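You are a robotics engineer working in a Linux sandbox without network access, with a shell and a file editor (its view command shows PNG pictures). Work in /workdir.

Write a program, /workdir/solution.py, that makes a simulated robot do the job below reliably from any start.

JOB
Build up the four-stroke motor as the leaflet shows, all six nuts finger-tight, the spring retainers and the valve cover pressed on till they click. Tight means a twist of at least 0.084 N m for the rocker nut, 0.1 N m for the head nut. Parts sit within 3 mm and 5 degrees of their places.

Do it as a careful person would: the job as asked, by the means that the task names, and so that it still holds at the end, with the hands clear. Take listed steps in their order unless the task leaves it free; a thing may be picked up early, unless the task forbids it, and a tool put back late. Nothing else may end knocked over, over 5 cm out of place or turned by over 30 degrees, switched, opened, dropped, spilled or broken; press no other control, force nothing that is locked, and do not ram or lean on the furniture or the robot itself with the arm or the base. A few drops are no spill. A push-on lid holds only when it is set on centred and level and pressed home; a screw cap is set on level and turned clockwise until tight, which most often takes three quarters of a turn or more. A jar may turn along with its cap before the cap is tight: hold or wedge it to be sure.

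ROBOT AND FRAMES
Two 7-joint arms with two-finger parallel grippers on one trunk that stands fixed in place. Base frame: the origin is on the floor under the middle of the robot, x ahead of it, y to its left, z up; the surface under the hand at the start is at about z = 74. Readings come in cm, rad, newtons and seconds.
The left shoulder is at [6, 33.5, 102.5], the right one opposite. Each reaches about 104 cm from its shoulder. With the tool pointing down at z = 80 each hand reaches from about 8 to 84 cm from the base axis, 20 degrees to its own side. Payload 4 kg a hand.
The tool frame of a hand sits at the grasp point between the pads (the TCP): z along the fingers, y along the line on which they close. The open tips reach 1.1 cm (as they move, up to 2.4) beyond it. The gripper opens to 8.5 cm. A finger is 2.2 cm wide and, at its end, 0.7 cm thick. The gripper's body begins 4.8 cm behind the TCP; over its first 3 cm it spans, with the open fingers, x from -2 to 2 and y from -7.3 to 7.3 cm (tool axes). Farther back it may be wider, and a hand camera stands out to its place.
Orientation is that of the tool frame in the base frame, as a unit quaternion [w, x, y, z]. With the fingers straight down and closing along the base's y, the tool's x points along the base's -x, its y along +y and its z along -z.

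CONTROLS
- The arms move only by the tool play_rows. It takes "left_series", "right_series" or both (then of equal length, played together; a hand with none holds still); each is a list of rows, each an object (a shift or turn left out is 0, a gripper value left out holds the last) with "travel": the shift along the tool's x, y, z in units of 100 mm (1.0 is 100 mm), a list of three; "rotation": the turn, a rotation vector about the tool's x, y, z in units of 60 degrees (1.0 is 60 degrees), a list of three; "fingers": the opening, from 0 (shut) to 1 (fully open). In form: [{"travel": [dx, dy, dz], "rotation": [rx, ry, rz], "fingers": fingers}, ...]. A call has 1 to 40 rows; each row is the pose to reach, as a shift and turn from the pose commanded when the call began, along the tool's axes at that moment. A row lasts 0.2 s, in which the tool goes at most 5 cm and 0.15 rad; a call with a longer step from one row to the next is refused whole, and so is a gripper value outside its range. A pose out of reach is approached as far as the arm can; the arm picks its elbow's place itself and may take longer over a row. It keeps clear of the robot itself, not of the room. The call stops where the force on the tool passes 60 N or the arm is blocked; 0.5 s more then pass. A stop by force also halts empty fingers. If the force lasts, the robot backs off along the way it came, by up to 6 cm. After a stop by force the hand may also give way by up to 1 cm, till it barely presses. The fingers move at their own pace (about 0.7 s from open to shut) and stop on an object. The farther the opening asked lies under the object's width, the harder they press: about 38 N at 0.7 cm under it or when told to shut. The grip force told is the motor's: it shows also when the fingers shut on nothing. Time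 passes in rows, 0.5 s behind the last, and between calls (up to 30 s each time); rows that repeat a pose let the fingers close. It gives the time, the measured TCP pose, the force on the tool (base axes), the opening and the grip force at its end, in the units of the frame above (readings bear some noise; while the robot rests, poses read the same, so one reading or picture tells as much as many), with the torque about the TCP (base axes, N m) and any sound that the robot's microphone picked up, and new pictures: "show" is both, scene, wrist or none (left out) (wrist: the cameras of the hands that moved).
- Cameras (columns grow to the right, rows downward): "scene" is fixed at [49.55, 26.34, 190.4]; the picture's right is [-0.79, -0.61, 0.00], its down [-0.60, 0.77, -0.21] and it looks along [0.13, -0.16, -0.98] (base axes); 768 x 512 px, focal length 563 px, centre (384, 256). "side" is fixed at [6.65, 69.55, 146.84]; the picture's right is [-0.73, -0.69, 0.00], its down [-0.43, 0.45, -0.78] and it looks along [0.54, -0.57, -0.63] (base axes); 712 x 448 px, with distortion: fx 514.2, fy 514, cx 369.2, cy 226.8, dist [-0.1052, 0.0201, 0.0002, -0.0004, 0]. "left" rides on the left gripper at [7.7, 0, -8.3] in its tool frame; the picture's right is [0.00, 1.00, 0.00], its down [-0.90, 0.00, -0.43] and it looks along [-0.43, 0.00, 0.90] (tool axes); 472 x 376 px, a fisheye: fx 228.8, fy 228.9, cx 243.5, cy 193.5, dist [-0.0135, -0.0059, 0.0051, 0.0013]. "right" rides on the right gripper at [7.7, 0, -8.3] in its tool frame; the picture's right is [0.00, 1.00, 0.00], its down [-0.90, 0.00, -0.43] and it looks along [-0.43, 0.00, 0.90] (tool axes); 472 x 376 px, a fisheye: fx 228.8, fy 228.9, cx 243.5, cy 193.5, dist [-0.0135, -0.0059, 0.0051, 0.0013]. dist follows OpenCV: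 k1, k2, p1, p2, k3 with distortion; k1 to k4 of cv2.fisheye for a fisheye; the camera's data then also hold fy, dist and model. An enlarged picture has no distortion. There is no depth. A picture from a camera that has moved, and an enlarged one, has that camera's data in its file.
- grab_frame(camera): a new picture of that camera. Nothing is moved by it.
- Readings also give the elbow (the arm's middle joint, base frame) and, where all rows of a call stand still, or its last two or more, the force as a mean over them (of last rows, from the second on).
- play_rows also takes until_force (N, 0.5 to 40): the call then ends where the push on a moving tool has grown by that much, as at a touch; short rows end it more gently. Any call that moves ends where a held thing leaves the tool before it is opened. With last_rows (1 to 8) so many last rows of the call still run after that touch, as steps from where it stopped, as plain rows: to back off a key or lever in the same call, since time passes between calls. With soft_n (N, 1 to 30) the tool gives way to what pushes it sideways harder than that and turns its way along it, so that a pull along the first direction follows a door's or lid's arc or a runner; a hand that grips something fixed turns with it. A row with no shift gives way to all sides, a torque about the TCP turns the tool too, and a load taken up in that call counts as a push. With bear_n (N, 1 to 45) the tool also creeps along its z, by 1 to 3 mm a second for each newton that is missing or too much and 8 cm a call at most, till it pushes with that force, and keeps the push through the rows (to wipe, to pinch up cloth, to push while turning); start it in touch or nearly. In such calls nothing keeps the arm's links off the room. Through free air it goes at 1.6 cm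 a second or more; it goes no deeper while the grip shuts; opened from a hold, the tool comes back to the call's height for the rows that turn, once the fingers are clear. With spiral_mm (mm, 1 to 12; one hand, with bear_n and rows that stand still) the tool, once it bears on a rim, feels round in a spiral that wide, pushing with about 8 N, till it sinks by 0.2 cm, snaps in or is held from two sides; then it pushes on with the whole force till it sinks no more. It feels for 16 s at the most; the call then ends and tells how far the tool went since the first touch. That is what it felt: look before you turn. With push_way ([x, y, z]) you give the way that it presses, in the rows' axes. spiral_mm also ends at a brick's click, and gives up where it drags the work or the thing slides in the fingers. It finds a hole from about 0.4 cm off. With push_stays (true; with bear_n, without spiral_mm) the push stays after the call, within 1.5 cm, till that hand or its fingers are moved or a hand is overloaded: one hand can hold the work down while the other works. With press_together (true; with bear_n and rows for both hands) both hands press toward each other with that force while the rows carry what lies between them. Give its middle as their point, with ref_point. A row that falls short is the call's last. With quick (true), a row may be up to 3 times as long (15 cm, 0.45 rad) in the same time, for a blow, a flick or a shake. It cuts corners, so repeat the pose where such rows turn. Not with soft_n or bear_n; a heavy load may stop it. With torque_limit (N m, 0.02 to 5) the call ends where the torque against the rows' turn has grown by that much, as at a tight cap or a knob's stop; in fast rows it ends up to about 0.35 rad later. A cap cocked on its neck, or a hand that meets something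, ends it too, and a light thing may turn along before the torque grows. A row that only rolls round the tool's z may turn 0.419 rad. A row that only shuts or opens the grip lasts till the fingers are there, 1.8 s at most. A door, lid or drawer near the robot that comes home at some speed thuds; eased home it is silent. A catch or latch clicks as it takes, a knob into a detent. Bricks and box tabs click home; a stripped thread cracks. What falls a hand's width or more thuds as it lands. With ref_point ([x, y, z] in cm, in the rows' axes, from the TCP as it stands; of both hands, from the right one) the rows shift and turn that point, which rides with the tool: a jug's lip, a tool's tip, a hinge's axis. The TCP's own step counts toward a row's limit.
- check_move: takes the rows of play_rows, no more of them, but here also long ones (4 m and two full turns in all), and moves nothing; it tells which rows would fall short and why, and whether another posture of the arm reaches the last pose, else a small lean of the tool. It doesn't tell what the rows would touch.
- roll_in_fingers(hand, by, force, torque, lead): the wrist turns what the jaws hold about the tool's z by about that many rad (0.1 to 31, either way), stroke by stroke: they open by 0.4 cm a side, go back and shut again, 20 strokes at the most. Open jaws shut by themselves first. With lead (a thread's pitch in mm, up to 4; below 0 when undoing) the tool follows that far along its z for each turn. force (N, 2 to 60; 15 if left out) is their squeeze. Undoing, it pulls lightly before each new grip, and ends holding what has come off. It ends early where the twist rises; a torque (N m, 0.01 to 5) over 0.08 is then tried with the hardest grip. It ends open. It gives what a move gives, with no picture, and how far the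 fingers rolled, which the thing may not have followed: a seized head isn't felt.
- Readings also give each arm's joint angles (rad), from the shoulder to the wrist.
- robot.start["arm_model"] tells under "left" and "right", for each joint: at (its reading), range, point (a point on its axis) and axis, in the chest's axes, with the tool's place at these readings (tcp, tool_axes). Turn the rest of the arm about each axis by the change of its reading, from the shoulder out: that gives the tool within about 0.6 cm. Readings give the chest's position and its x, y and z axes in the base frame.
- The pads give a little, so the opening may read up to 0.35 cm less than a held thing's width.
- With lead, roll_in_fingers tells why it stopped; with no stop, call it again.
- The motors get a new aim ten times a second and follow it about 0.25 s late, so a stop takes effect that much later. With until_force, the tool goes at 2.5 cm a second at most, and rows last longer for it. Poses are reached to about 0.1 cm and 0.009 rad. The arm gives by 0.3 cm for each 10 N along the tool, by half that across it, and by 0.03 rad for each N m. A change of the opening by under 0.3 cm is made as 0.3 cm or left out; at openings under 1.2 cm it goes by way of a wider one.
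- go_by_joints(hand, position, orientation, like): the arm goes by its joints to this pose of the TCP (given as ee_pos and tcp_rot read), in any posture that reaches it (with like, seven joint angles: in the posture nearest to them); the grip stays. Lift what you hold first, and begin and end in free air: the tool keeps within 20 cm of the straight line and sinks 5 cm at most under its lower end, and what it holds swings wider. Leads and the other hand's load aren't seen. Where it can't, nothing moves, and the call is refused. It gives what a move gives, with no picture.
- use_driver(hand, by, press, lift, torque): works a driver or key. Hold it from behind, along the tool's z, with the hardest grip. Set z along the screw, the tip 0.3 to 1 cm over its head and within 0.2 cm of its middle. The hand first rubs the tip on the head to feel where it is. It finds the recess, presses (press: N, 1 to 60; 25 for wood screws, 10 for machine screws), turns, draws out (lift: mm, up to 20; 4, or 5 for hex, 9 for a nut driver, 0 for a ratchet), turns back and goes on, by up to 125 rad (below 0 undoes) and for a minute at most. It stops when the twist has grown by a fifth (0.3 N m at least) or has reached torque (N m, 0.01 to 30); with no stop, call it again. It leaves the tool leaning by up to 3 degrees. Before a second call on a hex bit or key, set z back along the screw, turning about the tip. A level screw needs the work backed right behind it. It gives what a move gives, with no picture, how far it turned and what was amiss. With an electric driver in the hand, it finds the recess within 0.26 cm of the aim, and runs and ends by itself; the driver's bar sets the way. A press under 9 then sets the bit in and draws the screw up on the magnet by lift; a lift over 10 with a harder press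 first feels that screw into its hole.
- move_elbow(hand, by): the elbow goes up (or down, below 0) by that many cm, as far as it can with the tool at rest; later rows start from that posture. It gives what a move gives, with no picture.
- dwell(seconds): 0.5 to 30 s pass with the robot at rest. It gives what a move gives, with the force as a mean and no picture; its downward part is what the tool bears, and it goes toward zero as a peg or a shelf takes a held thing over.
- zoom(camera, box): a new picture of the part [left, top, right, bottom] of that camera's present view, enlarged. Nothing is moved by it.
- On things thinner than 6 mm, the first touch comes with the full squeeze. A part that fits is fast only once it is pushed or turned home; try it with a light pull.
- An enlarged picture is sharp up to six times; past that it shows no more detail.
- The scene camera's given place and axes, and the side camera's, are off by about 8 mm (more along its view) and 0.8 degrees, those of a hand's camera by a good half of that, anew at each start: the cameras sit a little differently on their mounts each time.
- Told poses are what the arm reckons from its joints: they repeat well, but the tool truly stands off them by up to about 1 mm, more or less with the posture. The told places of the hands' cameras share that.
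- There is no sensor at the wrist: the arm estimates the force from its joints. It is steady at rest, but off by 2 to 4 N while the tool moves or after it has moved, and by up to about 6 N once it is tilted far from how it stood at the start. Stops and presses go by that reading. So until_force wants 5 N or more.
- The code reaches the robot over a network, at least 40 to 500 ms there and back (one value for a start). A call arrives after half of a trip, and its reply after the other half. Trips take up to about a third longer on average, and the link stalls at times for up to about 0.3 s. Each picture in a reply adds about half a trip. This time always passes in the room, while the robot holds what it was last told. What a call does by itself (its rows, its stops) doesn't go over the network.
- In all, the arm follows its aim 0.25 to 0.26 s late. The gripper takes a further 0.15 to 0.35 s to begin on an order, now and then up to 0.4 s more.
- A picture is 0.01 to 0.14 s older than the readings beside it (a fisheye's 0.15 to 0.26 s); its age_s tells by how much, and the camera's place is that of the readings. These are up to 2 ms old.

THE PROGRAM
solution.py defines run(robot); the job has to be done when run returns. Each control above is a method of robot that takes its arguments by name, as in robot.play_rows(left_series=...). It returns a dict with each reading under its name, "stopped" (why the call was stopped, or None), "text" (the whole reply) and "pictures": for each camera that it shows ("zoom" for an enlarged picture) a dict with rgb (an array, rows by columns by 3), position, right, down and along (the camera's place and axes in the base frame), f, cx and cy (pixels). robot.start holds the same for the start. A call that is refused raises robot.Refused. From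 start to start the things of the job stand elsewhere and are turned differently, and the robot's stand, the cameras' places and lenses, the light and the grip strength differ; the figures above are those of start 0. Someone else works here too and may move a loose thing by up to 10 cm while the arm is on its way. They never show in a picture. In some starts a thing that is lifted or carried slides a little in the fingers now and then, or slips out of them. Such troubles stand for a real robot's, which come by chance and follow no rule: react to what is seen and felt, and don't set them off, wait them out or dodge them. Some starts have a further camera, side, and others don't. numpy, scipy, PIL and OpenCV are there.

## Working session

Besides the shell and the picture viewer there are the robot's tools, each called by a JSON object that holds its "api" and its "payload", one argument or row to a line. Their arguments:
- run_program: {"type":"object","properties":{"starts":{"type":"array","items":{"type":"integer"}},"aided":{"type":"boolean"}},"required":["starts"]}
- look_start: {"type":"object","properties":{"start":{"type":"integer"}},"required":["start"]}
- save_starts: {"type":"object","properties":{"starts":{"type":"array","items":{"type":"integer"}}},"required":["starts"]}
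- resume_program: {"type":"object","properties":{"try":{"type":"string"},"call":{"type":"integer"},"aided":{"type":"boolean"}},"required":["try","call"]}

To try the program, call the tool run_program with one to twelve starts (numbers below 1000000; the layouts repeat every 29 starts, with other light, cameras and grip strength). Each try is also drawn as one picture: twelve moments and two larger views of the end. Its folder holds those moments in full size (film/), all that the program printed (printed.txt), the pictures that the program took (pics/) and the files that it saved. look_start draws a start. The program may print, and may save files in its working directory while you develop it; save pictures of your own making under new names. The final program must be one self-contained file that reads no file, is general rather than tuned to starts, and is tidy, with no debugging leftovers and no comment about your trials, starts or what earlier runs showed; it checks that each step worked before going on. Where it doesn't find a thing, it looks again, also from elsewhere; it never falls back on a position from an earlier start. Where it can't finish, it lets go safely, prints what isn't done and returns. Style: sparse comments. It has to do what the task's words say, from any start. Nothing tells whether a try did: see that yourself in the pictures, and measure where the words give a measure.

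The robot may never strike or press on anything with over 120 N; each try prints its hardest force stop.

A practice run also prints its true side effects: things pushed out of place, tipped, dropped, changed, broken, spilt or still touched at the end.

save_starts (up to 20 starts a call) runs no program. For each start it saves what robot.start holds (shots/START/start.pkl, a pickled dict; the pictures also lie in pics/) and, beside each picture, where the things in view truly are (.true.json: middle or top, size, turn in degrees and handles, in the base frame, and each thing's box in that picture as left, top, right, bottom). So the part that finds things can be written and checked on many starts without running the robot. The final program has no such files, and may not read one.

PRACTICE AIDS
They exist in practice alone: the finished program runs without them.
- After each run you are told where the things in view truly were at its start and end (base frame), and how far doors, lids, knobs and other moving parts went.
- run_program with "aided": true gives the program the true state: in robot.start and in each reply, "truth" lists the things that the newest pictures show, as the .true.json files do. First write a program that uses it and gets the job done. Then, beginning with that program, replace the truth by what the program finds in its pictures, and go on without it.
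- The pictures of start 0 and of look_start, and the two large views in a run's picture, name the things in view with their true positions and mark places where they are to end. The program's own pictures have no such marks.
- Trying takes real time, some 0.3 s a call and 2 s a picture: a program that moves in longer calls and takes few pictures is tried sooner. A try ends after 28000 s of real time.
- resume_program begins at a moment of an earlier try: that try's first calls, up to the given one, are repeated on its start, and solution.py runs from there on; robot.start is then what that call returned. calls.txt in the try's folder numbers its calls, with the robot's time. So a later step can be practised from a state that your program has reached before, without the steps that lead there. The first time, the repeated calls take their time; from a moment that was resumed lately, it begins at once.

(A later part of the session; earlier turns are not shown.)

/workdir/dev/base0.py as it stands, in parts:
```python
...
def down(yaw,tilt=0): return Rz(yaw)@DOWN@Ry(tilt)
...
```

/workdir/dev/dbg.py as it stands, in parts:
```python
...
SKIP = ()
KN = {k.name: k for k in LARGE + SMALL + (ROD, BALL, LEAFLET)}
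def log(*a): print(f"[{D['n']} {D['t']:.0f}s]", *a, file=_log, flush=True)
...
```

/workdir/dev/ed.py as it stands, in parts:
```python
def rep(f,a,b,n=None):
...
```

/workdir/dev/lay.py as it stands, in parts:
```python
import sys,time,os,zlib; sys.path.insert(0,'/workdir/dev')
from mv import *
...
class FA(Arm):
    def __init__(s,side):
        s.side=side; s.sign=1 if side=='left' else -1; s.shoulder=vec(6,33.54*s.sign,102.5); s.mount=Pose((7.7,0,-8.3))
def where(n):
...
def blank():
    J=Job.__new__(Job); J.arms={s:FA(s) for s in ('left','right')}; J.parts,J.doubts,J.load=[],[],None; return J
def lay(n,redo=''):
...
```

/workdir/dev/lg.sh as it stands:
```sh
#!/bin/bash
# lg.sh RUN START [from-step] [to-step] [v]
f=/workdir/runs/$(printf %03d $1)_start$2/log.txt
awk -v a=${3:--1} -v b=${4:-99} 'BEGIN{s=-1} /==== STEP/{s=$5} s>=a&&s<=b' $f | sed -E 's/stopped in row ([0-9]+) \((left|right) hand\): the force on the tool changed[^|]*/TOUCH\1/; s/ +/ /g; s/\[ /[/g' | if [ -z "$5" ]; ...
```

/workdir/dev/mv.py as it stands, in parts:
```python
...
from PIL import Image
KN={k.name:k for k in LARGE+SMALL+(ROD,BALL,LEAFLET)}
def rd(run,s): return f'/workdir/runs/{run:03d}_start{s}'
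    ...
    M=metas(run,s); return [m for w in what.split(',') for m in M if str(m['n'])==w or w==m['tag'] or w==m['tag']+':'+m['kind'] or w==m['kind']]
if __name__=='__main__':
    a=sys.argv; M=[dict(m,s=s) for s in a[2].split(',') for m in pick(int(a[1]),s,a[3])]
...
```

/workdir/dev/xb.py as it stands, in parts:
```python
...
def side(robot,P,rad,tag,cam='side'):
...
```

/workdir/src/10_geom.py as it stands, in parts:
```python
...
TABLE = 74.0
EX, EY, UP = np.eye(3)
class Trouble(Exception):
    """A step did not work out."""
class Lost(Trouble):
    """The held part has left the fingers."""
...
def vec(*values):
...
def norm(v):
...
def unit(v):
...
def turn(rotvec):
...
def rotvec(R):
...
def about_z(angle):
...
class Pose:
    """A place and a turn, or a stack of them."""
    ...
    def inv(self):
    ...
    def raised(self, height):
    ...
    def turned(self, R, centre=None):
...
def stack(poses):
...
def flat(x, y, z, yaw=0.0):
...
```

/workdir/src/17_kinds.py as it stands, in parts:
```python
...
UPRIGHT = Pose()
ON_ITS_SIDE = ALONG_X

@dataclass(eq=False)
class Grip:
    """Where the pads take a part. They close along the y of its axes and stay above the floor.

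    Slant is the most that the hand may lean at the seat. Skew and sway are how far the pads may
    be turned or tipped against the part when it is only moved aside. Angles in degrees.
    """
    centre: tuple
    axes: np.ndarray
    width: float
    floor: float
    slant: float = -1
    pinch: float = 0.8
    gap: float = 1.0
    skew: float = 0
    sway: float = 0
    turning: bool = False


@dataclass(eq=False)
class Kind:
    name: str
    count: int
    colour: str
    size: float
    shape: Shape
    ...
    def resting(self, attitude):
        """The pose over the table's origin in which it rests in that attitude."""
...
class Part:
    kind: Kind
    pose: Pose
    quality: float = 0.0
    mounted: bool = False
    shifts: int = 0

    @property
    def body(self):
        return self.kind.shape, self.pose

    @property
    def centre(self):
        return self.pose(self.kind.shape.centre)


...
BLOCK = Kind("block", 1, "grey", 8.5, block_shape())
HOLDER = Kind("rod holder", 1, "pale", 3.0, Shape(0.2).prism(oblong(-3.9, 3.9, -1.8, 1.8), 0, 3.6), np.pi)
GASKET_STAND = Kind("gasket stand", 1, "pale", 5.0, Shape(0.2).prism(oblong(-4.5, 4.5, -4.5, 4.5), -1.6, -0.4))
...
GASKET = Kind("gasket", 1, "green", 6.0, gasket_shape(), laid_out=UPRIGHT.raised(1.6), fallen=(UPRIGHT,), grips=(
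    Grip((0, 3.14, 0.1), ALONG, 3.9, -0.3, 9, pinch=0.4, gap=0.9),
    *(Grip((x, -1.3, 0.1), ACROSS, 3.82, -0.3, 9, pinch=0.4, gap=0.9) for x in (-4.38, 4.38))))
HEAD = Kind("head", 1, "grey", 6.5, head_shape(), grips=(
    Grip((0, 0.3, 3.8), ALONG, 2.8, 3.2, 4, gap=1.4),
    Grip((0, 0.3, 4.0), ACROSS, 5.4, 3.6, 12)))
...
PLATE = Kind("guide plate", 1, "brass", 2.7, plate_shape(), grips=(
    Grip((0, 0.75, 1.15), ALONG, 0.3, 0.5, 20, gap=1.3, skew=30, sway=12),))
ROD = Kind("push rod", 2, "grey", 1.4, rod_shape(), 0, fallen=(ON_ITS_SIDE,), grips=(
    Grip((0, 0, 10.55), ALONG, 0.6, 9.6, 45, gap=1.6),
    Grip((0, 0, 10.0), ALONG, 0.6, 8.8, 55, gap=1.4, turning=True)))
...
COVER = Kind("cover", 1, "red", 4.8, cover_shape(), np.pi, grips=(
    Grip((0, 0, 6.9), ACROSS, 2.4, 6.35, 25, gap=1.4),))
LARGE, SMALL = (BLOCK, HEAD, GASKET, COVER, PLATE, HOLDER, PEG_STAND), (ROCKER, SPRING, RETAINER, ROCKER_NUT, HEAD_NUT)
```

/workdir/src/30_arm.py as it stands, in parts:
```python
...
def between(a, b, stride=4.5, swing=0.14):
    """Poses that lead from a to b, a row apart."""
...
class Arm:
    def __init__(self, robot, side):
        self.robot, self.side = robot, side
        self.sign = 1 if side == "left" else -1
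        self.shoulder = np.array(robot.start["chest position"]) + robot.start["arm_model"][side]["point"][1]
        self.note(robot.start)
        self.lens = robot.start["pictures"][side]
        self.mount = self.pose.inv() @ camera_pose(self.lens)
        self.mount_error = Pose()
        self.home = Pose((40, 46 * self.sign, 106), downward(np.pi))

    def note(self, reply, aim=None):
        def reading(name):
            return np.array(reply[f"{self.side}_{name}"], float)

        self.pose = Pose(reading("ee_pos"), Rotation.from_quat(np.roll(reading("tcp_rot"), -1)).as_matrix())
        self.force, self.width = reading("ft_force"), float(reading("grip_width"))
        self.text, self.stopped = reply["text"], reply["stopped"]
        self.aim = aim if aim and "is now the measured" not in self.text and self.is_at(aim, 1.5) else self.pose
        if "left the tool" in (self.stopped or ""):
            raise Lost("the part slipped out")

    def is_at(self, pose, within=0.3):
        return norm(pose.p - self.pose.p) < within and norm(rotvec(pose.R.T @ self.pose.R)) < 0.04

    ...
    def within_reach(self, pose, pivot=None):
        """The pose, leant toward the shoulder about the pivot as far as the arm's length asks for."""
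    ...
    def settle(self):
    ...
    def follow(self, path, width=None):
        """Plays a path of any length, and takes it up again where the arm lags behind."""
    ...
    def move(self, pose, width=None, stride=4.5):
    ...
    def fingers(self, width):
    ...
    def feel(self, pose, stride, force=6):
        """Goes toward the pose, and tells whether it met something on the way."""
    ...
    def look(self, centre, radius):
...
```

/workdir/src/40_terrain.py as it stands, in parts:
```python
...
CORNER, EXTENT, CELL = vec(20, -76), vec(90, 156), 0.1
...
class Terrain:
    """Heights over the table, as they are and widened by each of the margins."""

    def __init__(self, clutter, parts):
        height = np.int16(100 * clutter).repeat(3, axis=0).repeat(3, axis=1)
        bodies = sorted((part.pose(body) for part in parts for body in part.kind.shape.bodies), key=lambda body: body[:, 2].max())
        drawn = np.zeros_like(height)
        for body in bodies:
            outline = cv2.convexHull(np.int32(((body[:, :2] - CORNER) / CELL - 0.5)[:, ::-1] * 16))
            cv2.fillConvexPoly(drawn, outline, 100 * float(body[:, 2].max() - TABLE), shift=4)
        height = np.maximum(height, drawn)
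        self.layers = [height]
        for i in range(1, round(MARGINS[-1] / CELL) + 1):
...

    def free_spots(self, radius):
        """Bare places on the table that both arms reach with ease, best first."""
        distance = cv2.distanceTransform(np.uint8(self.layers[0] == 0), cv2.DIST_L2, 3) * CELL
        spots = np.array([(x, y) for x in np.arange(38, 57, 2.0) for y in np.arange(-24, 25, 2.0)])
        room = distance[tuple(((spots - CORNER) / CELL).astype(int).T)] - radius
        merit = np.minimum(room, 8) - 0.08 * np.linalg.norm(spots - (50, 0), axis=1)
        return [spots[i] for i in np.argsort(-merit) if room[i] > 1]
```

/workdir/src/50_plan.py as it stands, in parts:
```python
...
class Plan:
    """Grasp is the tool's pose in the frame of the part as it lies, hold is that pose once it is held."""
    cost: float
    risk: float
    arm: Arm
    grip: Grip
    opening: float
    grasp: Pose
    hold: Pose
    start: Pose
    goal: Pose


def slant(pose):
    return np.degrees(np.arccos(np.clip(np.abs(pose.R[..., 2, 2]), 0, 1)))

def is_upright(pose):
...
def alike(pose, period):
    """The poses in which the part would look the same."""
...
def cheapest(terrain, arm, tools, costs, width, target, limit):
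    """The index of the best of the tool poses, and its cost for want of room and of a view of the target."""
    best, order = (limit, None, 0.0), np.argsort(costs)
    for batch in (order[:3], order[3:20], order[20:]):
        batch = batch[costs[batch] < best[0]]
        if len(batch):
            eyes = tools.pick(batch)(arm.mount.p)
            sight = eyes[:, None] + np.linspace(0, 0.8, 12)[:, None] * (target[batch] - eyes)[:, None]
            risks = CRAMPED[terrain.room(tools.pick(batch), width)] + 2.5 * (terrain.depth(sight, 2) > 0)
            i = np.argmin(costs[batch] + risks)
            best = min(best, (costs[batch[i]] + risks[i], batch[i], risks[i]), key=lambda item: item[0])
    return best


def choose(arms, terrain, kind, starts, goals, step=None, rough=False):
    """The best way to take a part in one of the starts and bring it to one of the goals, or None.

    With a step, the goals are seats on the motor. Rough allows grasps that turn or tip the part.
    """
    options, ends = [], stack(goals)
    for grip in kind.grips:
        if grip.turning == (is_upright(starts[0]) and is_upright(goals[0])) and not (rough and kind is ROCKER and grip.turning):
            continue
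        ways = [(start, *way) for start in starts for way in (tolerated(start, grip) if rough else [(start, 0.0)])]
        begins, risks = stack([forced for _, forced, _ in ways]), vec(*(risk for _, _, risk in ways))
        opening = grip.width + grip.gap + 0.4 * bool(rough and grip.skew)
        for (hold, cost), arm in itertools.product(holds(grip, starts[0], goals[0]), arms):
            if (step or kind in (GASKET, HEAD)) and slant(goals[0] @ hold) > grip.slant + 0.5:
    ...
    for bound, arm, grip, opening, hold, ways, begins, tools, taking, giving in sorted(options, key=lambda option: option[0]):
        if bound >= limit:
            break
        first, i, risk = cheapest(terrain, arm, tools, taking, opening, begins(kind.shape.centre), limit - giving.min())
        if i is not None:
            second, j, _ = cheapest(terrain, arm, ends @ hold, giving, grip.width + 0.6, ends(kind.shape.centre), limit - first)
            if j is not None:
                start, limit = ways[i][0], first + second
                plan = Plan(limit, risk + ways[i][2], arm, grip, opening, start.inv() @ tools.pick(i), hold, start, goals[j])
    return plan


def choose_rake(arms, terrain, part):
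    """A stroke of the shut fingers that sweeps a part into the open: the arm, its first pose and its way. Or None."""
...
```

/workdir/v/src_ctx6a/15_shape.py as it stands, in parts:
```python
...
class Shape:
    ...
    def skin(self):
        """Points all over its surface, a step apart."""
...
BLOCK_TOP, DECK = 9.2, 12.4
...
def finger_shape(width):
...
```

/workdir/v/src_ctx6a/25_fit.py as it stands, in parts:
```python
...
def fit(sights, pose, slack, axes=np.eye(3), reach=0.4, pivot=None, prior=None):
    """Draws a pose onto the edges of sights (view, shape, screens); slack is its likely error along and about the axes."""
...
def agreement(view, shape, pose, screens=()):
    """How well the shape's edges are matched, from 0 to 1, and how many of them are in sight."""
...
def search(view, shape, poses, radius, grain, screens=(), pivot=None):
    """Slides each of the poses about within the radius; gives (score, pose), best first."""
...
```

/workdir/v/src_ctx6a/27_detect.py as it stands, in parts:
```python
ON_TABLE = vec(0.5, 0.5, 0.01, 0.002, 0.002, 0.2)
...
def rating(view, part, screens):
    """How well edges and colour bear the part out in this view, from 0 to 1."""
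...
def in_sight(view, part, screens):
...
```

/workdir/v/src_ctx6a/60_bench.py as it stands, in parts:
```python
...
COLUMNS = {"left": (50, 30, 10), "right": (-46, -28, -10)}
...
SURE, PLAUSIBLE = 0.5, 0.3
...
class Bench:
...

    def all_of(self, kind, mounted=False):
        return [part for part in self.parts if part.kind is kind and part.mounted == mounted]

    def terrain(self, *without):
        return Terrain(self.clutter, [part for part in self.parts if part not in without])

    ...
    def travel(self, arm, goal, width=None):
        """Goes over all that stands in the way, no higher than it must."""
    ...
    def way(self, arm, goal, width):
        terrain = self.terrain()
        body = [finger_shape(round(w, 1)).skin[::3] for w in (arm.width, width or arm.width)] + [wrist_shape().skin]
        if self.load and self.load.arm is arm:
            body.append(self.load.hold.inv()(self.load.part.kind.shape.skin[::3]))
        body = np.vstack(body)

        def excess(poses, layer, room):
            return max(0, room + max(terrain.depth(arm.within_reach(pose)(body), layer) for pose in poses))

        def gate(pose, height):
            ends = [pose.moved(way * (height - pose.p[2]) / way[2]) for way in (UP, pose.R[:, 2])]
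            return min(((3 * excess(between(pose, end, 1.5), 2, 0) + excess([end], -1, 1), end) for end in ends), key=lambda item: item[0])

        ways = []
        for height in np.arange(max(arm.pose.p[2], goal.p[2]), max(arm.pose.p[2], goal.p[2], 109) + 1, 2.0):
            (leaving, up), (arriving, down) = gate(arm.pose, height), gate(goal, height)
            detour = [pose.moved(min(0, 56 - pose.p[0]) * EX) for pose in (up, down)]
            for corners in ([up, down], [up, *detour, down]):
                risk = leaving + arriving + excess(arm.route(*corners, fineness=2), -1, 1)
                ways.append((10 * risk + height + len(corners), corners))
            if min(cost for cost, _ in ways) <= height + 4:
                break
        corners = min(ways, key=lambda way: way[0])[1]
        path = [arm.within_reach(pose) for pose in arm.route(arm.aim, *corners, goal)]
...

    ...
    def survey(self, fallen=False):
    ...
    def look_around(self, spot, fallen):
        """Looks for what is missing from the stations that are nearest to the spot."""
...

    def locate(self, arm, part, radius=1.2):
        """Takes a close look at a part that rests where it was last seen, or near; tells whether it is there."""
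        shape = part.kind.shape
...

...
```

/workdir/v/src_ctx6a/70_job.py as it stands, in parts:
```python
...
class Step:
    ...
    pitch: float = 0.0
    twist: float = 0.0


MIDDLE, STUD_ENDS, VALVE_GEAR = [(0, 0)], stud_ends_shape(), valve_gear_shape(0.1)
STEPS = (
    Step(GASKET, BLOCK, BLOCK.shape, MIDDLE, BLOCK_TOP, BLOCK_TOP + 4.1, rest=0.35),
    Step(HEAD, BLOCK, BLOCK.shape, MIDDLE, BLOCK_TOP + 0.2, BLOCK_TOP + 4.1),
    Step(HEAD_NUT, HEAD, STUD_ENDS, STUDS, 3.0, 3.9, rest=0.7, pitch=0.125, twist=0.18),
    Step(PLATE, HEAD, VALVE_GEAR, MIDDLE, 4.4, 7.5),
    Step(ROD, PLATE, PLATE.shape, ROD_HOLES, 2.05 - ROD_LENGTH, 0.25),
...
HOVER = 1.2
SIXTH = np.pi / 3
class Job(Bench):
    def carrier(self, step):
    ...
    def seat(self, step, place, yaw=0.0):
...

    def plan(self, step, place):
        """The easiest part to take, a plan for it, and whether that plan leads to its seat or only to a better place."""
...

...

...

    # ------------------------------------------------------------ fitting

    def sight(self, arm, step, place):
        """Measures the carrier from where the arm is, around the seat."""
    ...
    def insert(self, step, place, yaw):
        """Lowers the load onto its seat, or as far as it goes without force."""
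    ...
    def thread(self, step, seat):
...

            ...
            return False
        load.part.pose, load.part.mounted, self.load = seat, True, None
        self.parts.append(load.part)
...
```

```bash
cd /workdir; grep -h "torque'" runs/02[3-7]*/log.txt | cut -c1-420 | head -12; echo; W=260 dev/lg.sh 26 12 15 15 v | head -70
```

```text
[216 391s]    . l 0 {'hand': 'left', 'by': 4.0, 'lead': 1.25, 'torque': 0.18}  [65.85 12.22 89.47] e  F [-1.1 -1.1 -0.7] M-0.01 w 2.0 0.2 q7 0.2 fingers rolled: 0.035 | strokes: 2 | stopped: the twist at the wrist rose to the torque asked for
[487 916s]    . l 0 {'hand': 'left', 'by': 4.0, 'lead': 1.0, 'torque': 0.15}  [62.08  8.86 93.74] e  F [ 0.2 -1.8  0.6] M-0.09 w 2.11 0.0 q7 -0.2 fingers rolled: 0.035 | strokes: 2 | stopped: the twist at the wrist rose to the torque asked for
[584 1153s]    . l 0 {'hand': 'left', 'by': 4.0, 'lead': 1.0, 'torque': 0.15}  [61.99  5.01 93.68] e  F [-0.4 -0.9  0.8] M-0.15 w 2.0 0.0 q7 1.6 fingers rolled: 1.885 | strokes: 3 | stopped: the twist at the wrist rose to the torque asked for
[593 1144s]    . l 0 {'hand': 'left', 'by': 2.0, 'lead': 1.0, 'torque': 0.1}  [62.17  5.01 93.73] e  F [ 0.1 -0.1  0.8] M0.08 w 0.0 30.6 q7 1.4 fingers rolled: 0.0 | strokes: 0 | stopped: the jaws are shut, and hold nothing
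[595 1146s]    . l 0 {'hand': 'left', 'by': 2.0, 'lead': 1.0, 'torque': 0.15}  [62.16  5.01 93.73] e  F [ 0.2 -0.1  0.8] M0.08 w 0.0 30.6 q7 1.4 fingers rolled: 0.0 | strokes: 0 | stopped: the jaws are shut, and hold nothing
[597 1150s]    . l 0 {'hand': 'left', 'by': 2.0, 'lead': 1.0, 'torque': 0.2}  [62.17  5.01 93.73] e  F [0.2 0.1 0.9] M0.09 w 0.0 30.3 q7 1.4 fingers rolled: 0.0 | strokes: 0 | stopped: the jaws are shut, and hold nothing
[599 1153s]    . l 0 {'hand': 'left', 'by': 2.0, 'lead': 1.0, 'torque': 0.3}  [62.16  5.01 93.73] e  F [ 0.2 -0.1  0.8] M0.08 w 0.0 30.8 q7 1.4 fingers rolled: 0.0 | strokes: 0 | stopped: the jaws are shut, and hold nothing
[601 1156s]    . l 0 {'hand': 'left', 'by': 2.0, 'lead': 1.0, 'torque': 0.6}  [62.16  5.01 93.73] e  F [0.2 0.  0.9] M0.08 w 0.0 30.6 q7 1.4 fingers rolled: 0.0 | strokes: 0 | stopped: the jaws are shut, and hold nothing

[408 690s] ==== STEP 15 rocker nut (-1.9, 0.0) real 253
[408 690s] PLAN rocker nut [68.58 -32.6 74.65] q0.52 right STAGE cost 14.7 grip 1 slant 50 40 roll 2.2 -0.7 0.5s
[409 695s] . l 17 [39.98 45.99 106.05] e [-0.02 -0.01 0.05] F [-1. -0.2 -0.6] M-0.16 w 2.28 0.0 q7 0.4 
[410 697s] . dwell [39.99 45.98 106.04] e [-0.01 -0.02 0.04] 
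[411 702s] . r 23 g2.5 [68.01 -27.64 79.02] e [0.05 0.16 0. ] F [-2. 4.2 0.5] M0.15 w 2.56 0.0 q7 -2.0 
[412 704s] . dwell [68.01 -27.65 79.07] e [0.05 0.15 0.05] 
[413 704s] locate rocker nut q 0.71 d(base) [0.15 -0.09 0. ] d(tool) [0.07 -0.13 0.08] r(tool) [1. -0. -0.9] at [68.84 -33.62 74.65] TRUE rocker nut [0. -0.11 -0.05] y-82.0 t90 [74.0, 75.3]
[414 706s] . r 6 [68.14 -29.33 77.83] e [-0.05 0.01 0.03] F [-2.6 4.8 1.3] M0.12 w 2.56 0.1 q7 -2.0 
[415 708s] . r 7 {'until_force': 8} [68.38 -30.87 76.51] e [-0.04 -0.01 -0.01] F [-4.5 3.5 0.3] M0.36 w 2.56 0.0 q7 -2.0 
[416 710s] . r 1 g1.0 [68.4 -30.88 76.52] e [-0.02 -0.02 0. ] F [-2.3 3.1 -1.1] M0.16 w 1.48 22.7 q7 -2.0 
[417 712s] . r 4 [68.44 -30.83 77.99] e [0.02 0.03 -0.03] F [-2.2 2.3 -1.1] M0.00 w 1.48 22.4 q7 -2.0 
[418 721s] . r 40 [42.06 4.43 80.82] e [-0.13 -0.05 0.04] F [-1.3 -0.3 -0.7] M0.01 w 1.48 23.0 q7 0.7 
[419 722s] . r 3 [42.07 4.36 78.86] e [-0.12 -0.12 0.08] F [-2.3 1.8 0.2] M-0.21 w 1.48 22.5 q7 0.6 
[420 724s] . dwell [42.07 4.36 78.84] e [-0.12 -0.12 0.06] 
[421 724s] gauge rocker nut q 0.77 d(base) [-0.06 0.01 -0.1 ] d(tool) [0.11 -0. 0.04] r(tool) [0.1 2.1 -0. ] at [43.84 3.91 75.97] TRUE rocker nut [0.13 -0.1 -0.01] y165.0 t1 [75.9, 77.9]
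[422 726s] . r 2 [42.12 4.55 77.53] e [-0.03 0.06 0.01] F [-3.2 0.7 1.1] M-0.02 w 1.48 22.0 q7 0.5 
[423 728s] . r 6 {'until_force': 6} [42.21 4.58 76.85] e [0.06 0.09 0.13] F [-3.1 0.6 5.8] M-0.09 w 1.48 22.3 q7 0.5 
[424 729s] . r 1 g2.5 [42.17 4.55 76.73] e [0.02 0.06 0.01] F [-4.5 -0.2 0.5] M0.06 w 2.52 0.0 q7 0.5 
[425 731s] . r 7 [39.67 5.19 79.57] e [-0.03 0.05 -0.05] F [-0.1 0. -0.6] M-0.10 w 2.52 0.1 q7 0.6 
[426 732s] . dwell [39.69 5.18 79.55] e [-0.01 0.04 -0.07] 
[426 732s] PLAN rocker nut [44. 4. 74.94] q0.71 left final cost 0.8 grip 0 slant 2 2 roll 0.1 -2.5 0.3s
[427 740s] . r 32 [40.08 -46.03 105.87] e [0.08 -0.03 -0.13] F [-1.3 1.7 2. ] M0.07 w 2.52 0.0 q7 0.4 
[428 741s] . dwell [40.08 -46.03 105.88] e [0.08 -0.03 -0.12] 
[429 746s] . l 20 g2.4 [43.88 4.08 80.04] e [-0.06 0.02 -0.07] F [0.2 -0.9 0.5] M0.09 w 2.28 0.1 q7 -0.0 
[430 747s] . dwell [43.92 4.08 80.09] e [-0.02 0.02 -0.02] 
[431 749s] . dwell [43.91 4.08 80.09] e [-0.03 0.02 -0.02] 
[432 749s] locate rocker nut q 0.83 d(base) [0.27 0. -0. ] d(tool) [0.19 -0.19 -0.01] r(tool) [-0. -0. -0.3] at [44.27 4. 74. ] TRUE rocker nut [-0.07 -0. -0.04] y165.0 t0 [74.0, 75.9]
[433 751s] . l 4 [44.17 4.09 79.37] e [-0.02 0.01 0.01] F [0.1 -2. 0.8] M0.08 w 2.28 0.0 q7 -0.0 
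[434 753s] . l 6 {'until_force': 8} [44.14 4.12 77.59] e [-0. -0.01 -0.02] F [0.3 -0.2 0.7] M0.12 w 2.28 0.1 q7 -0.0 
[435 754s] . l 1 g1.0 [44.16 4.11 77.63] e [0.02 -0.02 0.02] F [0.3 0. 0.7] M0.11 w 1.27 20.1 q7 -0.0 
[436 756s] . l 4 [44.14 4.11 79.14] e [-0. -0.02 0.03] F [-0.1 0.4 -0.9] M-0.09 w 1.27 20.2 q7 -0.0 
[437 763s] . l 30 [62.06 8.66 95.78] e [-0.05 -0.03 0.05] F [-0.9 0.4 0.2] M-0.01 w 1.27 19.7 q7 -2.3 
[438 764s] . dwell [62.15 8.62 95.74] e [0.04 -0.07 0.01] 
[439 765s] . dwell [62.15 8.62 95.73] e [0.04 -0.07 0. ] 
[440 765s] sight head q 0.72 d(base) [0.04 -0.02 0. ] d(tool) [-0.03 0.03 0. ] r(tool) [0. -0. 0.1] at [62.06 6.92 83.4 ] TRUE cylinder head [-0.06 -0.03 -0.05] y-90.0 t0 [83.4, 90.9]
[441 765s] gauge rocker nut q 0.73 d(base) [0.02 -0.03 0.03] d(tool) [-0.04 0.01 -0.03] r(tool) [0.2 -0.5 -0. ] at [62.1 8.74 92.13] TRUE rocker nut [-0.1 -0.05 0.02] y-30.0 t1 [92.1, 94.0]
[442 768s] . l 5 [62.18 8.63 95.1 ] e [0.05 -0.05 0.05] F [-1.2 -1.7 0.6] M0.04 w 1.27 20.5 q7 -2.3 
[443 770s] . l 5 [62.09 8.67 94.78] e [0. -0.05 0.03] F [-0.4 -0.1 1.4] M0.01 w 1.27 19.9 q7 -2.3 
[444 772s] . l 5 {'until_force': 6} [62.11 8.73 94.28] e [0.02 0.01 0.13] F [-1.2 -0.4 3. ] M-0.04 w 1.27 20.3 q7 -2.3 
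[445 773s] . l 2 [62.11 8.73 94.28] e [0.02 0.01 0.21] F [-1.4 -0.2 4.6] M-0.04 w 1.27 19.8 q7 -2.3 
[446 783s] . l 39 {'torque_limit': 0.2} [62.19 8.89 94.17] e [-0.01 0.02 0.18] F [-1.1 -0.2 1.7] M-0.05 w 1.27 20.4 q7 2.1 
[447 785s] . l 5 {'until_force': 6} [62.18 8.9 94.17] e [-0.02 0.03 -0.32] F [-0.2 -0.6 -2.4] M-0.06 w 1.27 20.4 q7 2.1 TOUCH5
[448 787s] . l 3 {'until_force': 6} [62.17 8.9 94.2 ] e [-0.03 0.03 -0.29] F [-0.6 -1.2 -6.7] M-0.08 w 1.27 20.0 q7 2.1 
[449 789s] . l 1 g2.0 [62.23 8.94 94.18] e [0.03 0.07 -0.31] F [0.1 -0.3 0.3] M-0.03 w 2.04 0.1 q7 2.1 
[450 794s] . l 13 [62.02 8.79 94.19] e [-0.04 -0.07 -0.05] F [0.4 -0.6 -0.3] M0.01 w 2.04 0.0 q7 -1.4 
[451 796s] . l 1 g1.1 [62.05 8.81 94.31] e [-0.01 -0.05 0.07] F [-0.6 -0.4 2. ] M-0.02 w 1.27 18.7 q7 -1.4 
[452 801s] . l 13 {'torque_limit': 0.15} [62.02 8.83 94.19] e [-0.04 -0.03 0.02] F [-1. 1. 0.1] M0.04 w 1.27 18.2 q7 2.0 stopped in row 13 (left hand): the torque grew by the amount asked; RESYNC
[453 802s] . l 1 g2.0 [62.1 8.78 94.18] e [0.08 -0.05 -0.01] F [-0.4 -1.3 -0.6] M0.00 w 2.04 0.0 q7 2.0 
[454 807s] . l 13 [62.08 8.87 94.2 ] e [0.02 0.01 0.02] F [-1. -0.3 0.6] M-0.08 w 2.04 0.1 q7 -1.5 
[455 808s] . l 1 g1.1 [62.05 8.88 94.22] e [-0.01 0.02 0.04] F [-3.4 1. 0.9] M-0.09 w 1.27 18.5 q7 -1.5 
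[456 815s] . l 13 {'torque_limit': 0.15} [62.05 8.86 94.13] e [-0.01 0. 0.02] F [-1.4 -0.1 0.4] M0.05 w 1.32 18.0 q7 2.0 stopped in row 13 (left hand): the torque grew by the amount asked; RESYNC
[457 816s] . l 1 g2.0 [62.06 8.86 94.13] e [0.01 0. 0. ] F [-0.6 -0.3 0.3] M0.06 w 2.04 0.1 q7 2.0 
[458 821s] . l 13 [62.01 8.81 94.13] e [-0.04 -0.05 0.02] F [-0.6 -0.4 0.2] M-0.05 w 2.04 0.0 q7 -1.4 
[459 823s] . l 1 g1.1 [62.05 8.83 94.12] e [-0. -0.03 0.01] F [-0.4 0.1 0.7] M-0.05 w 1.27 17.8 q7 -1.4 
[460 828s] . l 13 {'torque_limit': 0.15} [62.05 8.87 94.03] e [-0. 0.01 -0.01] F [-0.5 -1.1 0. ] M-0.25 w 1.32 18.0 q7 2.2 
[461 830s] . l 1 g2.0 [62.05 8.87 94.04] e [-0. 0.01 -0. ] F [0. -1.1 0.1] M-0.25 w 2.04 0.0 q7 2.2 
[462 836s] . l 16 [62.05 8.88 94.04] e [-0. 0.02 -0. ] F [-0.7 -0.4 -0.5] M-0.02 w 2.04 0.0 q7 -2.2 
[463 837s] . l 1 g1.1 [62.04 8.85 94.04] e [-0.01 -0.01 -0. ] F [-0.9 -0.4 -0.5] M-0.02 w 1.27 18.0 q7 -2.2 
[464 844s] . l 15 {'torque_limit': 0.15} [62.07 8.84 93.93] e [0.02 -0.02 -0.03] F [0.2 -0.7 1.8] M-0.04 w 1.32 18.1 q7 2.2 
[465 846s] . l 1 g2.0 [62.07 8.84 93.94] e [0.02 -0.02 -0.02] F [-0.3 0.2 1.5] M0.02 w 2.04 0.0 q7 2.2 
[466 851s] . l 16 [61.98 8.78 93.97] e [-0.06 -0.07 0.01] F [0.1 -1.7 0.5] M-0.12 w 2.04 0.0 q7 -2.2 
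[467 853s] . l 1 g1.1 [62.02 8.83 93.96] e [-0.02 -0.02 0. ] F [0.2 -2.5 1.1] M-0.10 w 1.27 19.0 q7 -2.2 
[468 856s] . l 15 {'torque_limit': 0.15} [62.01 8.82 93.92] e [-0.03 -0.03 0.05] F [-0.6 -0.3 -0.7] M0.07 w 1.27 18.4 q7 -0.9 stopped in row 6 (left hand): the torque grew by the amount asked; RESYNC
[469 858s] . l 1 g2.0 [62.01 8.82 93.93] e [0. 0. 0.01] F [-0.1 -0.5 -0.9] M0.07 w 2.04 0.1 q7 -0.9 
[470 860s] . l 5 [62.08 8.8 93.92] e [0.05 -0.04 -0.01] F [-1.8 -0.3 0. ] M-0.03 w 2.04 0.0 q7 -1.6 
[471 861s] . l 1 g1.1 [62.05 8.82 93.9 ] e [0.02 -0.02 -0.03] F [-1.6 -0.4 0. ] M-0.03 w 1.32 17.9 q7 -1.6 
[472 865s] . l 13 {'torque_limit': 0.15} [62.01 8.87 93.86] e [-0.02 0.03 0. ] F [-0.8 -1.2 0.6] M0.05 w 1.32 18.0 q7 0.1 stopped in row 7 (left hand): the torque grew by the amount asked; RESYNC
[473 867s] . l 1 g2.0 [62.01 8.87 93.86] e [0. 0. 0.] F [-1. -0.9 0.4] M0.06 w 2.04 0.0 q7 0.1 
[474 869s] . l 8 [62.03 8.8 93.83] e [-0.01 -0.04 -0.06] F [-1.1 -0.7 1.3] M0.09 w 2.04 0.1 q7 -1.5 
[475 871s] . l 1 g1.1 [62.05 8.82 93.92] e [0.01 -0.02 0.03] F [-1.1 -0.4 1.6] M0.07 w 1.27 18.2 q7 -1.5 
```

```bash
cd /workdir; cat > /tmp/e.py <<'EOF'
import sys; sys.path.insert(0,'/workdir/dev')
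from ed import *
rep('30_arm.py','''        self.sign = 1 if side == "left" else -1
        self.shoulder''','''        self.sign, self.load = 1 if side == "left" else -1, None
        self.shoulder''')
rep('30_arm.py','''        if "left the tool" in (self.stopped or ""):
            raise Lost("the part slipped out")
''','''        if "left the tool" in (self.stopped or ""):
            self.stopped = None
            if self.load:
                raise Lost(f"the {self.load.part.kind.name} slipped out")
''')
block('60_bench.py','@dataclass\nclass Load','    def all_of','''@dataclass
class Load:
    """A part in the fingers. The part's own pose stays the one from which it was taken."""
    part: Part
    arm: Arm
    grip: Grip
    hold: Pose

    @property
    def pose(self):
        return self.arm.pose @ self.hold.inv()


class Bench:
    """What is known to lie on the table, and the ways to look at it and move it."""

    def __init__(self, robot):
        self.arms = {side: Arm(robot, side) for side in COLUMNS}
        self.parts, self.stands, self.doubts, self.clutter = [], [], [], None

    @property
    def load(self):
        return next((arm.load for arm in self.arms.values() if arm.load), None)

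''')
rep('60_bench.py','[part for part in self.parts if part not in without]','[part for part in self.parts + self.stands if part not in without]')
rep('60_bench.py','''        if self.load and self.load.arm is arm:
            body.append(self.load.hold.inv()(self.load.part.kind.shape.skin[::3]))
        body = np.vstack(body)
''','''        if arm.load:
            body.append(arm.load.hold.inv()(arm.load.part.kind.shape.skin[::3]))
        body = np.vstack(body)
        lowest = max(arm.pose.p[2], goal.p[2])
        if norm((goal.p - arm.pose.p)[:2]) > 6:
            loose = [part.pose(part.kind.shape.corners)[:, 2].max() for part in self.parts if part.kind.grips and not part.mounted]
            lowest = max(lowest, max(loose, default=TABLE) + 0.5 - min((body @ pose.R[2]).min() for pose in (arm.pose, goal)))
''')
rep('60_bench.py','np.arange(max(arm.pose.p[2], goal.p[2]), max(arm.pose.p[2], goal.p[2], 109) + 1, 2.0)','np.arange(lowest, max(lowest, 109) + 1, 2.0)')
block('60_bench.py','    def locate(','@@@' and None,'''    def lose_track(self, part):
        """Forgets where the part was, and looks for it."""
        in_holder = part.kind is ROD and is_upright(part.pose)
        gone = self.all_of(HOLDER) + [rod for rod in self.all_of(ROD) if is_upright(rod.pose)] if in_holder else [part]
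        self.parts = [other for other in self.parts if other not in gone]
        self.look_around(part.centre, fallen=True)

    def locate(self, arm, part):
        """Takes a close look at a resting part; tells whether it may still be about where it was last seen."""
        shape, radius, slack, pivot, prior = part.kind.shape, 1.2, ON_TABLE, None, None
        if part.kind is ROD and is_upright(part.pose):
            for holder in self.all_of(HOLDER):
                before = holder.pose
                self.locate(arm, holder)
                part.pose = holder.pose @ before.inv() @ part.pose
            prior = flat(*part.pose.p, part.pose.yaw)
            guesses = [prior.turned(turn(vec(a, b, 0))) for a, b in itertools.product(np.linspace(-0.06, 0.06, 5), repeat=2)]
            radius, slack, pivot = 0.2, vec(0.08, 0.08, 0.02, 0.05, 0.05, 0), vec(0, 0, 0)
        else:
            spread = 0 if not part.kind.period and is_upright(part.pose) else min(0.5, 0.9 / shape.radius)
            guesses = [part.pose.turned(about_z(yaw), part.centre) for yaw in np.unique(np.linspace(-spread, spread, 9))]
        view = arm.look(part.centre, shape.radius + 1.2)
        screens = self.screens(view, part)
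        if in_sight(view, part, screens) < 0.25:
            return True
        ranked = search(view, shape, guesses, radius, np.clip(0.02 * shape.radius, 0.04, 0.1), screens)
        seen = [Part(part.kind, fit([(view, shape, screens)], pose, slack, reach=0.2, pivot=pivot, prior=prior)) for _, pose in ranked[:3]]
        quality, pose = max(((rating(view, one, screens), one.pose) for one in seen), key=lambda item: item[0], default=(0, None))
        if quality > PLAUSIBLE:
            part.pose, part.quality = pose, quality
        return quality > PLAUSIBLE

    def gauge(self):
        """Measures how the load sits in the fingers."""
        load, arm = self.load, self.load.arm
        shape, expected = load.part.kind.shape, load.pose
        view = arm.look(expected(shape.centre), shape.radius + 0.6)
        sights, pivot = [(view, shape, [view.hand])], vec(*load.grip.centre)
        slack = vec(0.08, 0.03, 0.12, 0.015, 0.06, 0.015)
        swings = np.linspace(-1, 1, 7) * min(0.3, 0.6 / shape.radius)
        guesses = [expected.turned(turn(angle * arm.pose.R[:, 1]), expected(pivot)).raised(-drop)
                   for angle in swings for drop in (-0.3, 0, 0.3, 0.6)]
        guesses.sort(key=lambda pose: -agreement(view, shape, pose, [view.hand])[0])
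        fits = [fit(sights, pose, slack, arm.pose.R, 0.25, pivot) for pose in [expected] + guesses[:3]]
        scores = [agreement(view, shape, pose, [view.hand])[0] for pose in fits]
        drifts = [np.linalg.norm(pose(shape.corners) - expected(shape.corners), axis=1).max() for pose in fits]
        best = int(np.argmax(vec(0.04, 0, 0, 0) + scores - 0.1 * vec(*drifts)))
        load.hold = fits[best].inv() @ arm.pose
        return scores[best]

    # ------------------------------------------------------------ taking and putting down

    @staticmethod
    def stand_off(part, tool, opening):
        """The tool's pose over a part, from which it is looked at and taken."""
        way = UP - tool.R[:, 1] * tool.R[2, 1]
        top = part.pose(part.kind.shape.corners)[:, 2].max()
        clear = max(2.5, top + 1.2 - tool(finger_shape(round(opening, 1)).corners)[:, 2].min())
        return tool.moved(way * clear / way[2])

    def descend(self, arm, above, tool):
        """Lowers the empty hand with care; tells whether it got down."""
        way = unit(tool.p - above.p)
        near = tool.moved(-way * min(2.0, 0.7 * norm(above.p - tool.p)))
        arm.follow([arm.within_reach(pose) for pose in between(arm.aim, above) + between(above, near, 0.6)])
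        blocked = arm.feel(tool, 0.3, 8) and (tool.p - arm.pose.p) @ way > 0.3
        if blocked:
            arm.move(arm.within_reach(above))
        return not blocked

    def take(self, part, plan):
        """Goes to the part, looks, and lifts it if the plan still fits; tells whether it is held."""
        arm, grip, part.pose = plan.arm, plan.grip, plan.start
        self.travel(arm, self.stand_off(part, part.pose @ plan.grasp, plan.opening), plan.opening)
        if not self.locate(arm, part):
            self.doubts.append(part)
            self.lose_track(part)
            return False
        tool = part.pose @ plan.grasp
        moved = norm(tool.p - (plan.start @ plan.grasp).p)
        if moved > 0.8 or moved > 0.15 and not self.terrain(part).room(stack([tool]), plan.opening)[0]:
            return False
        above, asked = self.stand_off(part, tool, plan.opening), max(0, grip.width - grip.pinch)
        if self.descend(arm, above, tool):
            arm.fingers(asked)
            if max(asked + 0.1, grip.width - 0.35) < arm.width < grip.width + (0.7 if plan.is_rough else 0.3):
                self.parts.remove(part)
                self.stands += [Part(GASKET_STAND, part.pose)] if part.kind is GASKET and not self.stands else []
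                arm.load = Load(part, arm, grip, plan.hold @ Pose(tool.inv()(arm.pose.p) * (1, 0, 1)))
                arm.follow([arm.within_reach(pose) for pose in between(arm.aim, arm.aim.raised(4.0 if part.kind is ROD else 1.5), 0.6)])
                return True
            arm.fingers(plan.opening)
            arm.move(arm.within_reach(above))
        self.misses.append(tool)
        self.lose_track(part)
        return False

    def let_go(self, pose, gap=None):
        """Opens the fingers and draws them off the part, which stays at the pose."""
        load, arm = self.load, self.load.arm
        load.part.pose, arm.load = pose, None
        self.parts.append(load.part)
        opening = max(arm.width, load.grip.width) + (gap or load.grip.gap)
        arm.fingers(opening)
        arm.follow([arm.within_reach(pose) for pose in between(arm.aim, self.stand_off(load.part, arm.aim, opening), 0.6)])
        arm.settle()

    def put_down(self, goal):
        load, arm = self.load, self.load.arm
        self.travel(arm, (goal @ load.hold).raised(2.0))
        self.gauge()
        arm.move((goal @ load.hold).raised(0.9))
        arm.feel((goal @ load.hold).raised(-0.1), 0.15)
        self.let_go(goal)

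    def rake(self, part):
        """Sweeps a part that can't be taken into the open; tells whether there was a way to."""
        stroke = choose_rake(self.arms.values(), self.terrain(part), part)
        if stroke:
            arm, tool, shift = stroke
            above = self.stand_off(part, tool, 0)
            self.travel(arm, above, 0)
            if self.descend(arm, above, tool):
                arm.feel(tool.moved(shift), 0.3, 12)
                arm.move(arm.within_reach(arm.aim.raised(3.0)), stride=1.0)
            self.lose_track(part)
        return bool(stroke)


''')
rep('60_bench.py','self.parts, self.stands, self.doubts, self.clutter = [], [], [], None','self.parts, self.stands, self.doubts, self.misses, self.clutter = [], [], [], [], None')
rep('60_bench.py','if part not in without])','if part not in without], self.misses)')
rep('40_terrain.py','''    """Heights over the table, as they are and widened by each of the margins."""

    def __init__(self, clutter, parts):
''','''    """Heights over the table, as they are and widened by each of the margins. Misses: tool poses that came to nothing."""

    def __init__(self, clutter, parts, misses):
        self.misses = misses
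''')
rep('50_plan.py','''            i = np.argmin(costs[batch] + risks)
''','''            for miss in terrain.misses:
                risks += 3 * (np.linalg.norm(tools.p[batch] - miss.p, axis=1) < 1.5) * (np.abs(tools.R[batch, :, 1] @ miss.R[:, 1]) > 0.96)
            i = np.argmin(costs[batch] + risks)
''')
rep('50_plan.py','''    goal: Pose

''','''    goal: Pose
    is_final: bool
    is_rough: bool

''')
rep('50_plan.py','hold, start, goals[j])','hold, start, goals[j], bool(step), rough)')

rep('70_job.py','''    twist: float = 0.0

''','''    twist: float = 0.0

    @property
    def rise(self):
        return self.entry + HOVER - self.seat - self.rest

''')
block('70_job.py','    def plan(','    # ------------------------------------------------------------ fitting','''    def onward(self, terrain, starts, step, place):
        """A plan that brings a part to its seat or, if it doesn't stand upright, a quarter turn nearer to that."""
        kind = step.kind
        if is_upright(starts[0]) or kind is ROD:
            seats = alike(self.seat(step, place).raised(step.rest), SIXTH / 6 if step.pitch else kind.period)
            return choose(self.arms.values(), terrain, kind, starts, seats, step)
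        attitude = ON_ITS_SIDE if starts[0].R[2, 2] < -0.9 else UPRIGHT
        return choose(self.arms.values(), terrain, kind, starts, terrain.in_the_open(kind.shape, Pose(TABLE * UP) @ kind.resting(attitude)))

    def aside(self, terrain, part, like=None):
        """A plan that only moves the part into the open, turned about like the given pose."""
        goals = [goal for goal in terrain.in_the_open(part.kind.shape, part.pose) if not like or norm(rotvec(goal.R @ like.R.T)) < 0.6]
        return choose(self.arms.values(), terrain, part.kind, alike(part.pose, part.kind.period), goals, rough=True)

    def plan(self, part, step, place):
        """The part's next move, or None, and the cost of getting it to its seat."""
        terrain = self.terrain(part)
        plan = self.onward(terrain, alike(part.pose, part.kind.period), step, place)
        cost = plan.cost if plan else np.inf
        if cost > 4 and part.kind not in (GASKET, ROD) and (not plan or not part.shifted):
            later = self.onward(terrain, terrain.in_the_open(part.kind.shape, part.pose), step, place)
            first = later and later.cost + 2.5 < cost and self.aside(terrain, part, None if is_upright(part.pose) else later.start)
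            if first and first.risk + later.cost + 2.5 < cost:
                plan, cost = first, first.risk + later.cost + 2.5
        return plan, cost + 20 * max(0, SURE - part.quality)

    def shift(self, part, plan):
        if self.take(part, plan):
            part.shifted = plan.is_rough
            self.put_down(plan.goal)

    def make_room(self, part):
        """Gets a part that no grasp reaches, or else its nearest neighbour, out of the way."""
        if not self.rake(part):
            near = [other for other in self.parts if other.kind in SMALL + (PLATE, COVER, HEAD) and not other.mounted and other is not part]
            for other in sorted(near, key=lambda other: norm(other.centre - part.centre)):
                plan = norm(other.centre - part.centre) < 18 and not other.shifted and self.aside(self.terrain(other), other)
                if plan:
                    return self.shift(other, plan)
            raise Trouble(f"there is no way to take the {part.kind.name}")

    def clear_around_block(self):
        """Moves into the open what would be hard to take once the motor has grown."""
        block = self.all_of(BLOCK)[0]
        grown = [Part(HEAD, block.pose.raised(BLOCK_TOP + 0.2)), Part(COVER, block.pose.raised(DECK))]
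        for part in sorted(self.parts, key=lambda part: -norm(part.centre - block.centre)):
            if part in self.parts and part.kind in SMALL + (PLATE,) and not part.mounted and norm((part.centre - block.centre)[:2]) < 20:
                later = self.aside(self.terrain(part, adding=grown), part)
                now = (not later or later.risk > 1.5) and self.aside(self.terrain(part), part)
                if now and (not later or now.risk < later.risk - 1):
                    self.shift(part, now)
                elif now is None:
                    self.rake(part)

    def fetch(self, step, place):
        """Ends with a part in the fingers in a hold that fits the seat; gives its yaw on the seat."""
        sighted = None
        for _ in range(14):
            if not self.all_of(step.kind):
                self.survey(fallen=True)
            options = [(*self.plan(part, step, place), part) for part in self.all_of(step.kind)]
            if not options:
                raise Trouble(f"the {step.kind.name} is nowhere to be seen")
            plan, _, part = min(options, key=lambda option: option[1])
            if not plan:
                self.make_room(part)
            elif not plan.is_final:
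                self.shift(part, plan)
            else:
                if step.kind.shape.radius > 6.5 and sighted is not plan.arm:
                    sighted = plan.arm
                    self.travel(sighted, (plan.goal @ plan.hold).raised(step.rise), 8.5)
                    self.sight(sighted, step, place)
                if self.take(part, plan):
                    return (self.carrier(step).pose.inv() @ plan.goal).yaw
        raise Trouble(f"the {step.kind.name} could not be fetched")

''')
rep('17_kinds.py','    shifts: int = 0','    shifted: bool = False')
rep('60_bench.py','def terrain(self, *without):','def terrain(self, without=None, adding=()):')
rep('60_bench.py','for part in self.parts + self.stands if part not in without]','for part in (*self.parts, *self.stands, *adding) if part is not without]')
block('40_terrain.py','    def free_spots',None,'''    def in_the_open(self, shape, pose):
        """The pose, moved to a bare place that both arms reach with ease, in all its turns."""
        distance = cv2.distanceTransform(np.uint8(self.layers[0] == 0), cv2.DIST_L2, 3) * CELL
        spots = np.array([(x, y) for x in np.arange(36, 55, 2.0) for y in np.arange(-28, 29, 2.0)])
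        room = distance[tuple(((spots - CORNER) / CELL).astype(int).T)] - shape.radius
        spot = spots[np.argmax(np.minimum(room, 7) - 0.08 * np.linalg.norm(spots - (47, 0), axis=1))]
        pose = pose.moved(vec(*(spot - pose(shape.centre)[:2]), 0))
        return [pose.turned(about_z(yaw), vec(*spot, 0)) for yaw in np.arange(24) * np.pi / 12]


''')
rep('50_plan.py','''    options, ends = [], stack(goals)''','''    options, ends = [], stack(goals)''')
rep('70_job.py','load.part.pose, load.part.mounted, self.load = seat, True, None','load.part.pose, load.part.mounted, arm.load = seat, True, None')
EOF
python /tmp/e.py && sed -i 's/(ROD, BALL, LEAFLET)/(ROD, BALL, LEAFLET, GASKET_STAND)/; ' dev/dbg.py && sed -i 's/(ROD,BALL,LEAFLET)/(ROD,BALL,LEAFLET,GASKET_STAND)/' dev/mv.py && cat dev/sv.py
sed -i 's/J.parts,J.doubts,J.load=\[\],\[\],None/J.parts,J.doubts,J.stands,J.misses=[],[],[],[]/; s/s.side=side; s.sign/s.load=None; s.side=side; s.sign/' dev/lay.py
cat > dev/dry.py <<'EOF'
from lay import *
def dry(J):
    out=[]; T=time.time()
    def tag(part,p): return f"{part.kind.name}({part.centre[0]:.0f},{part.centre[1]:.0f}){p.arm.side[0]}{'' if p.is_final else ' SH' if p.is_rough else ' UP'} c{p.cost:.0f} r{p.risk:.1f} g{part.kind.grips.index(p.grip)} s{slant(p.start@p.grasp):.0f}/{slant(p.goal@p.hold):.0f}"
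    cur={}
    def take(part,p):
        if p.risk>2.4 or p.is_rough or p.cost>(7 if p.is_final else 17): out.append(tag(part,p))
        cur['p']=(part,p); 
        if part.kind is GASKET: J.stands.append(Part(GASKET_STAND,part.pose))
        return True
    def put_down(goal): cur['p'][0].pose=goal
    def rake(part):
        s=choose_rake(J.arms.values(),J.terrain(part),part)
        out.append(f"RAKE {part.kind.name}({part.centre[0]:.0f},{part.centre[1]:.0f}) {s and (s[2].round(1).tolist(), round(float(slant(s[1]))))}")
        if s: part.pose=part.pose.moved(s[2]*(1-.35/norm(s[2])))
        return bool(s)
    J.take,J.put_down,J.rake=take,put_down,rake; J.travel=J.sight=lambda *a:None
    for step in STEPS:
        if step.kind is HEAD: J.clear_around_block(); out.append('|')
        for place in step.places:
            try: yaw=J.fetch(step,place)
            except Trouble as e: out.append(f'FAIL {e} {[q.centre[:2].round().tolist() for q in J.all_of(step.kind)]}'); continue
            part=cur['p'][0]; part.pose=J.seat(step,place,yaw); part.mounted=True
    return out+['%.0fs'%(time.time()-T)]
if __name__=='__main__':
    for n in eval(sys.argv[1]): print(n,'; '.join(dry(lay(n))),flush=True)
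EOF
time python dev/dry.py "[1]"
```

```text
import sys,pickle,glob; sys.path.insert(0,'/workdir/dev'); sys.path.insert(0,'/workdir')
from mont import mont
import numpy as np
G={}
for f in sorted(glob.glob('/workdir/src/*.py')): exec(compile(open(f).read(),f,'exec'),G)
globals().update({k:v for k,v in G.items() if not k.startswith('__')})
np.set_printoptions(precision=2,suppress=True,linewidth=200)
def view(c):
    M=np.array([c['right'],c['down'],c['along']],float).T; u,_,vt=np.linalg.svd(M)
    return View(c['rgb'],Pose(c['position'],u@vt),c['f'],np.array([c['cx'],c['cy']])-.5,Pose(c['p'],c['R']),c['w'])
def stations(n):
    S=pickle.load(open(glob.glob(f'/workdir/runs/007_start{n}/shots.pkl')[0],'rb')); out=[]; S=[c for c in S if c['tag']!='fingers']
    for i in range(0,len(S),4):
        c=np.array([float(a) for a in S[i]['tag'].split()[1:]]+[74.]); out.append(merge([view(s) for s in S[i:i+4]],c,22))
    return out
if __name__=='__main__':
    V=stations(int(sys.argv[1])); print([(v.rgb.shape,v.pose.p,round(v.f)) for v in V])
    mont([V[i].rgb for i in (3,2,6,7,0,1,5,4)],'v/a.png',4,size=480)
1 retainer(62,7)l SH c10 r8.5 g0 s0/0; RAKE retainer(75,-1) None; |; head nut(50,-38)r SH c1 r0.0 g0 s4/4; head nut(75,6)l SH c5 r1.0 g0 s16/16; head nut(77,-22)r SH c7 r2.2 g0 s25/25; guide plate(61,15)l SH c1 r0.0 g0 s0/0; spring(76,-28)r SH c6 r0.0 g0 s25/25; RAKE retainer(75,-1) None; rocker(78,-10)r SH c7 r2.2 g0 s20/20; RAKE retainer(75,-1) None; rocker(64,-15)r SH c4 r1.0 g1 s15/15; RAKE retainer(75,-1) None; FAIL there is no way to take the retainer [[75.0, -1.0]]; rocker nut(71,-44)r SH c1 r0.0 g1 s0/0; rocker nut(55,5)r SH c1 r0.0 g2 s0/0; 45s
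real	0m46.354s
user	0m45.710s
sys	0m0.663s
```

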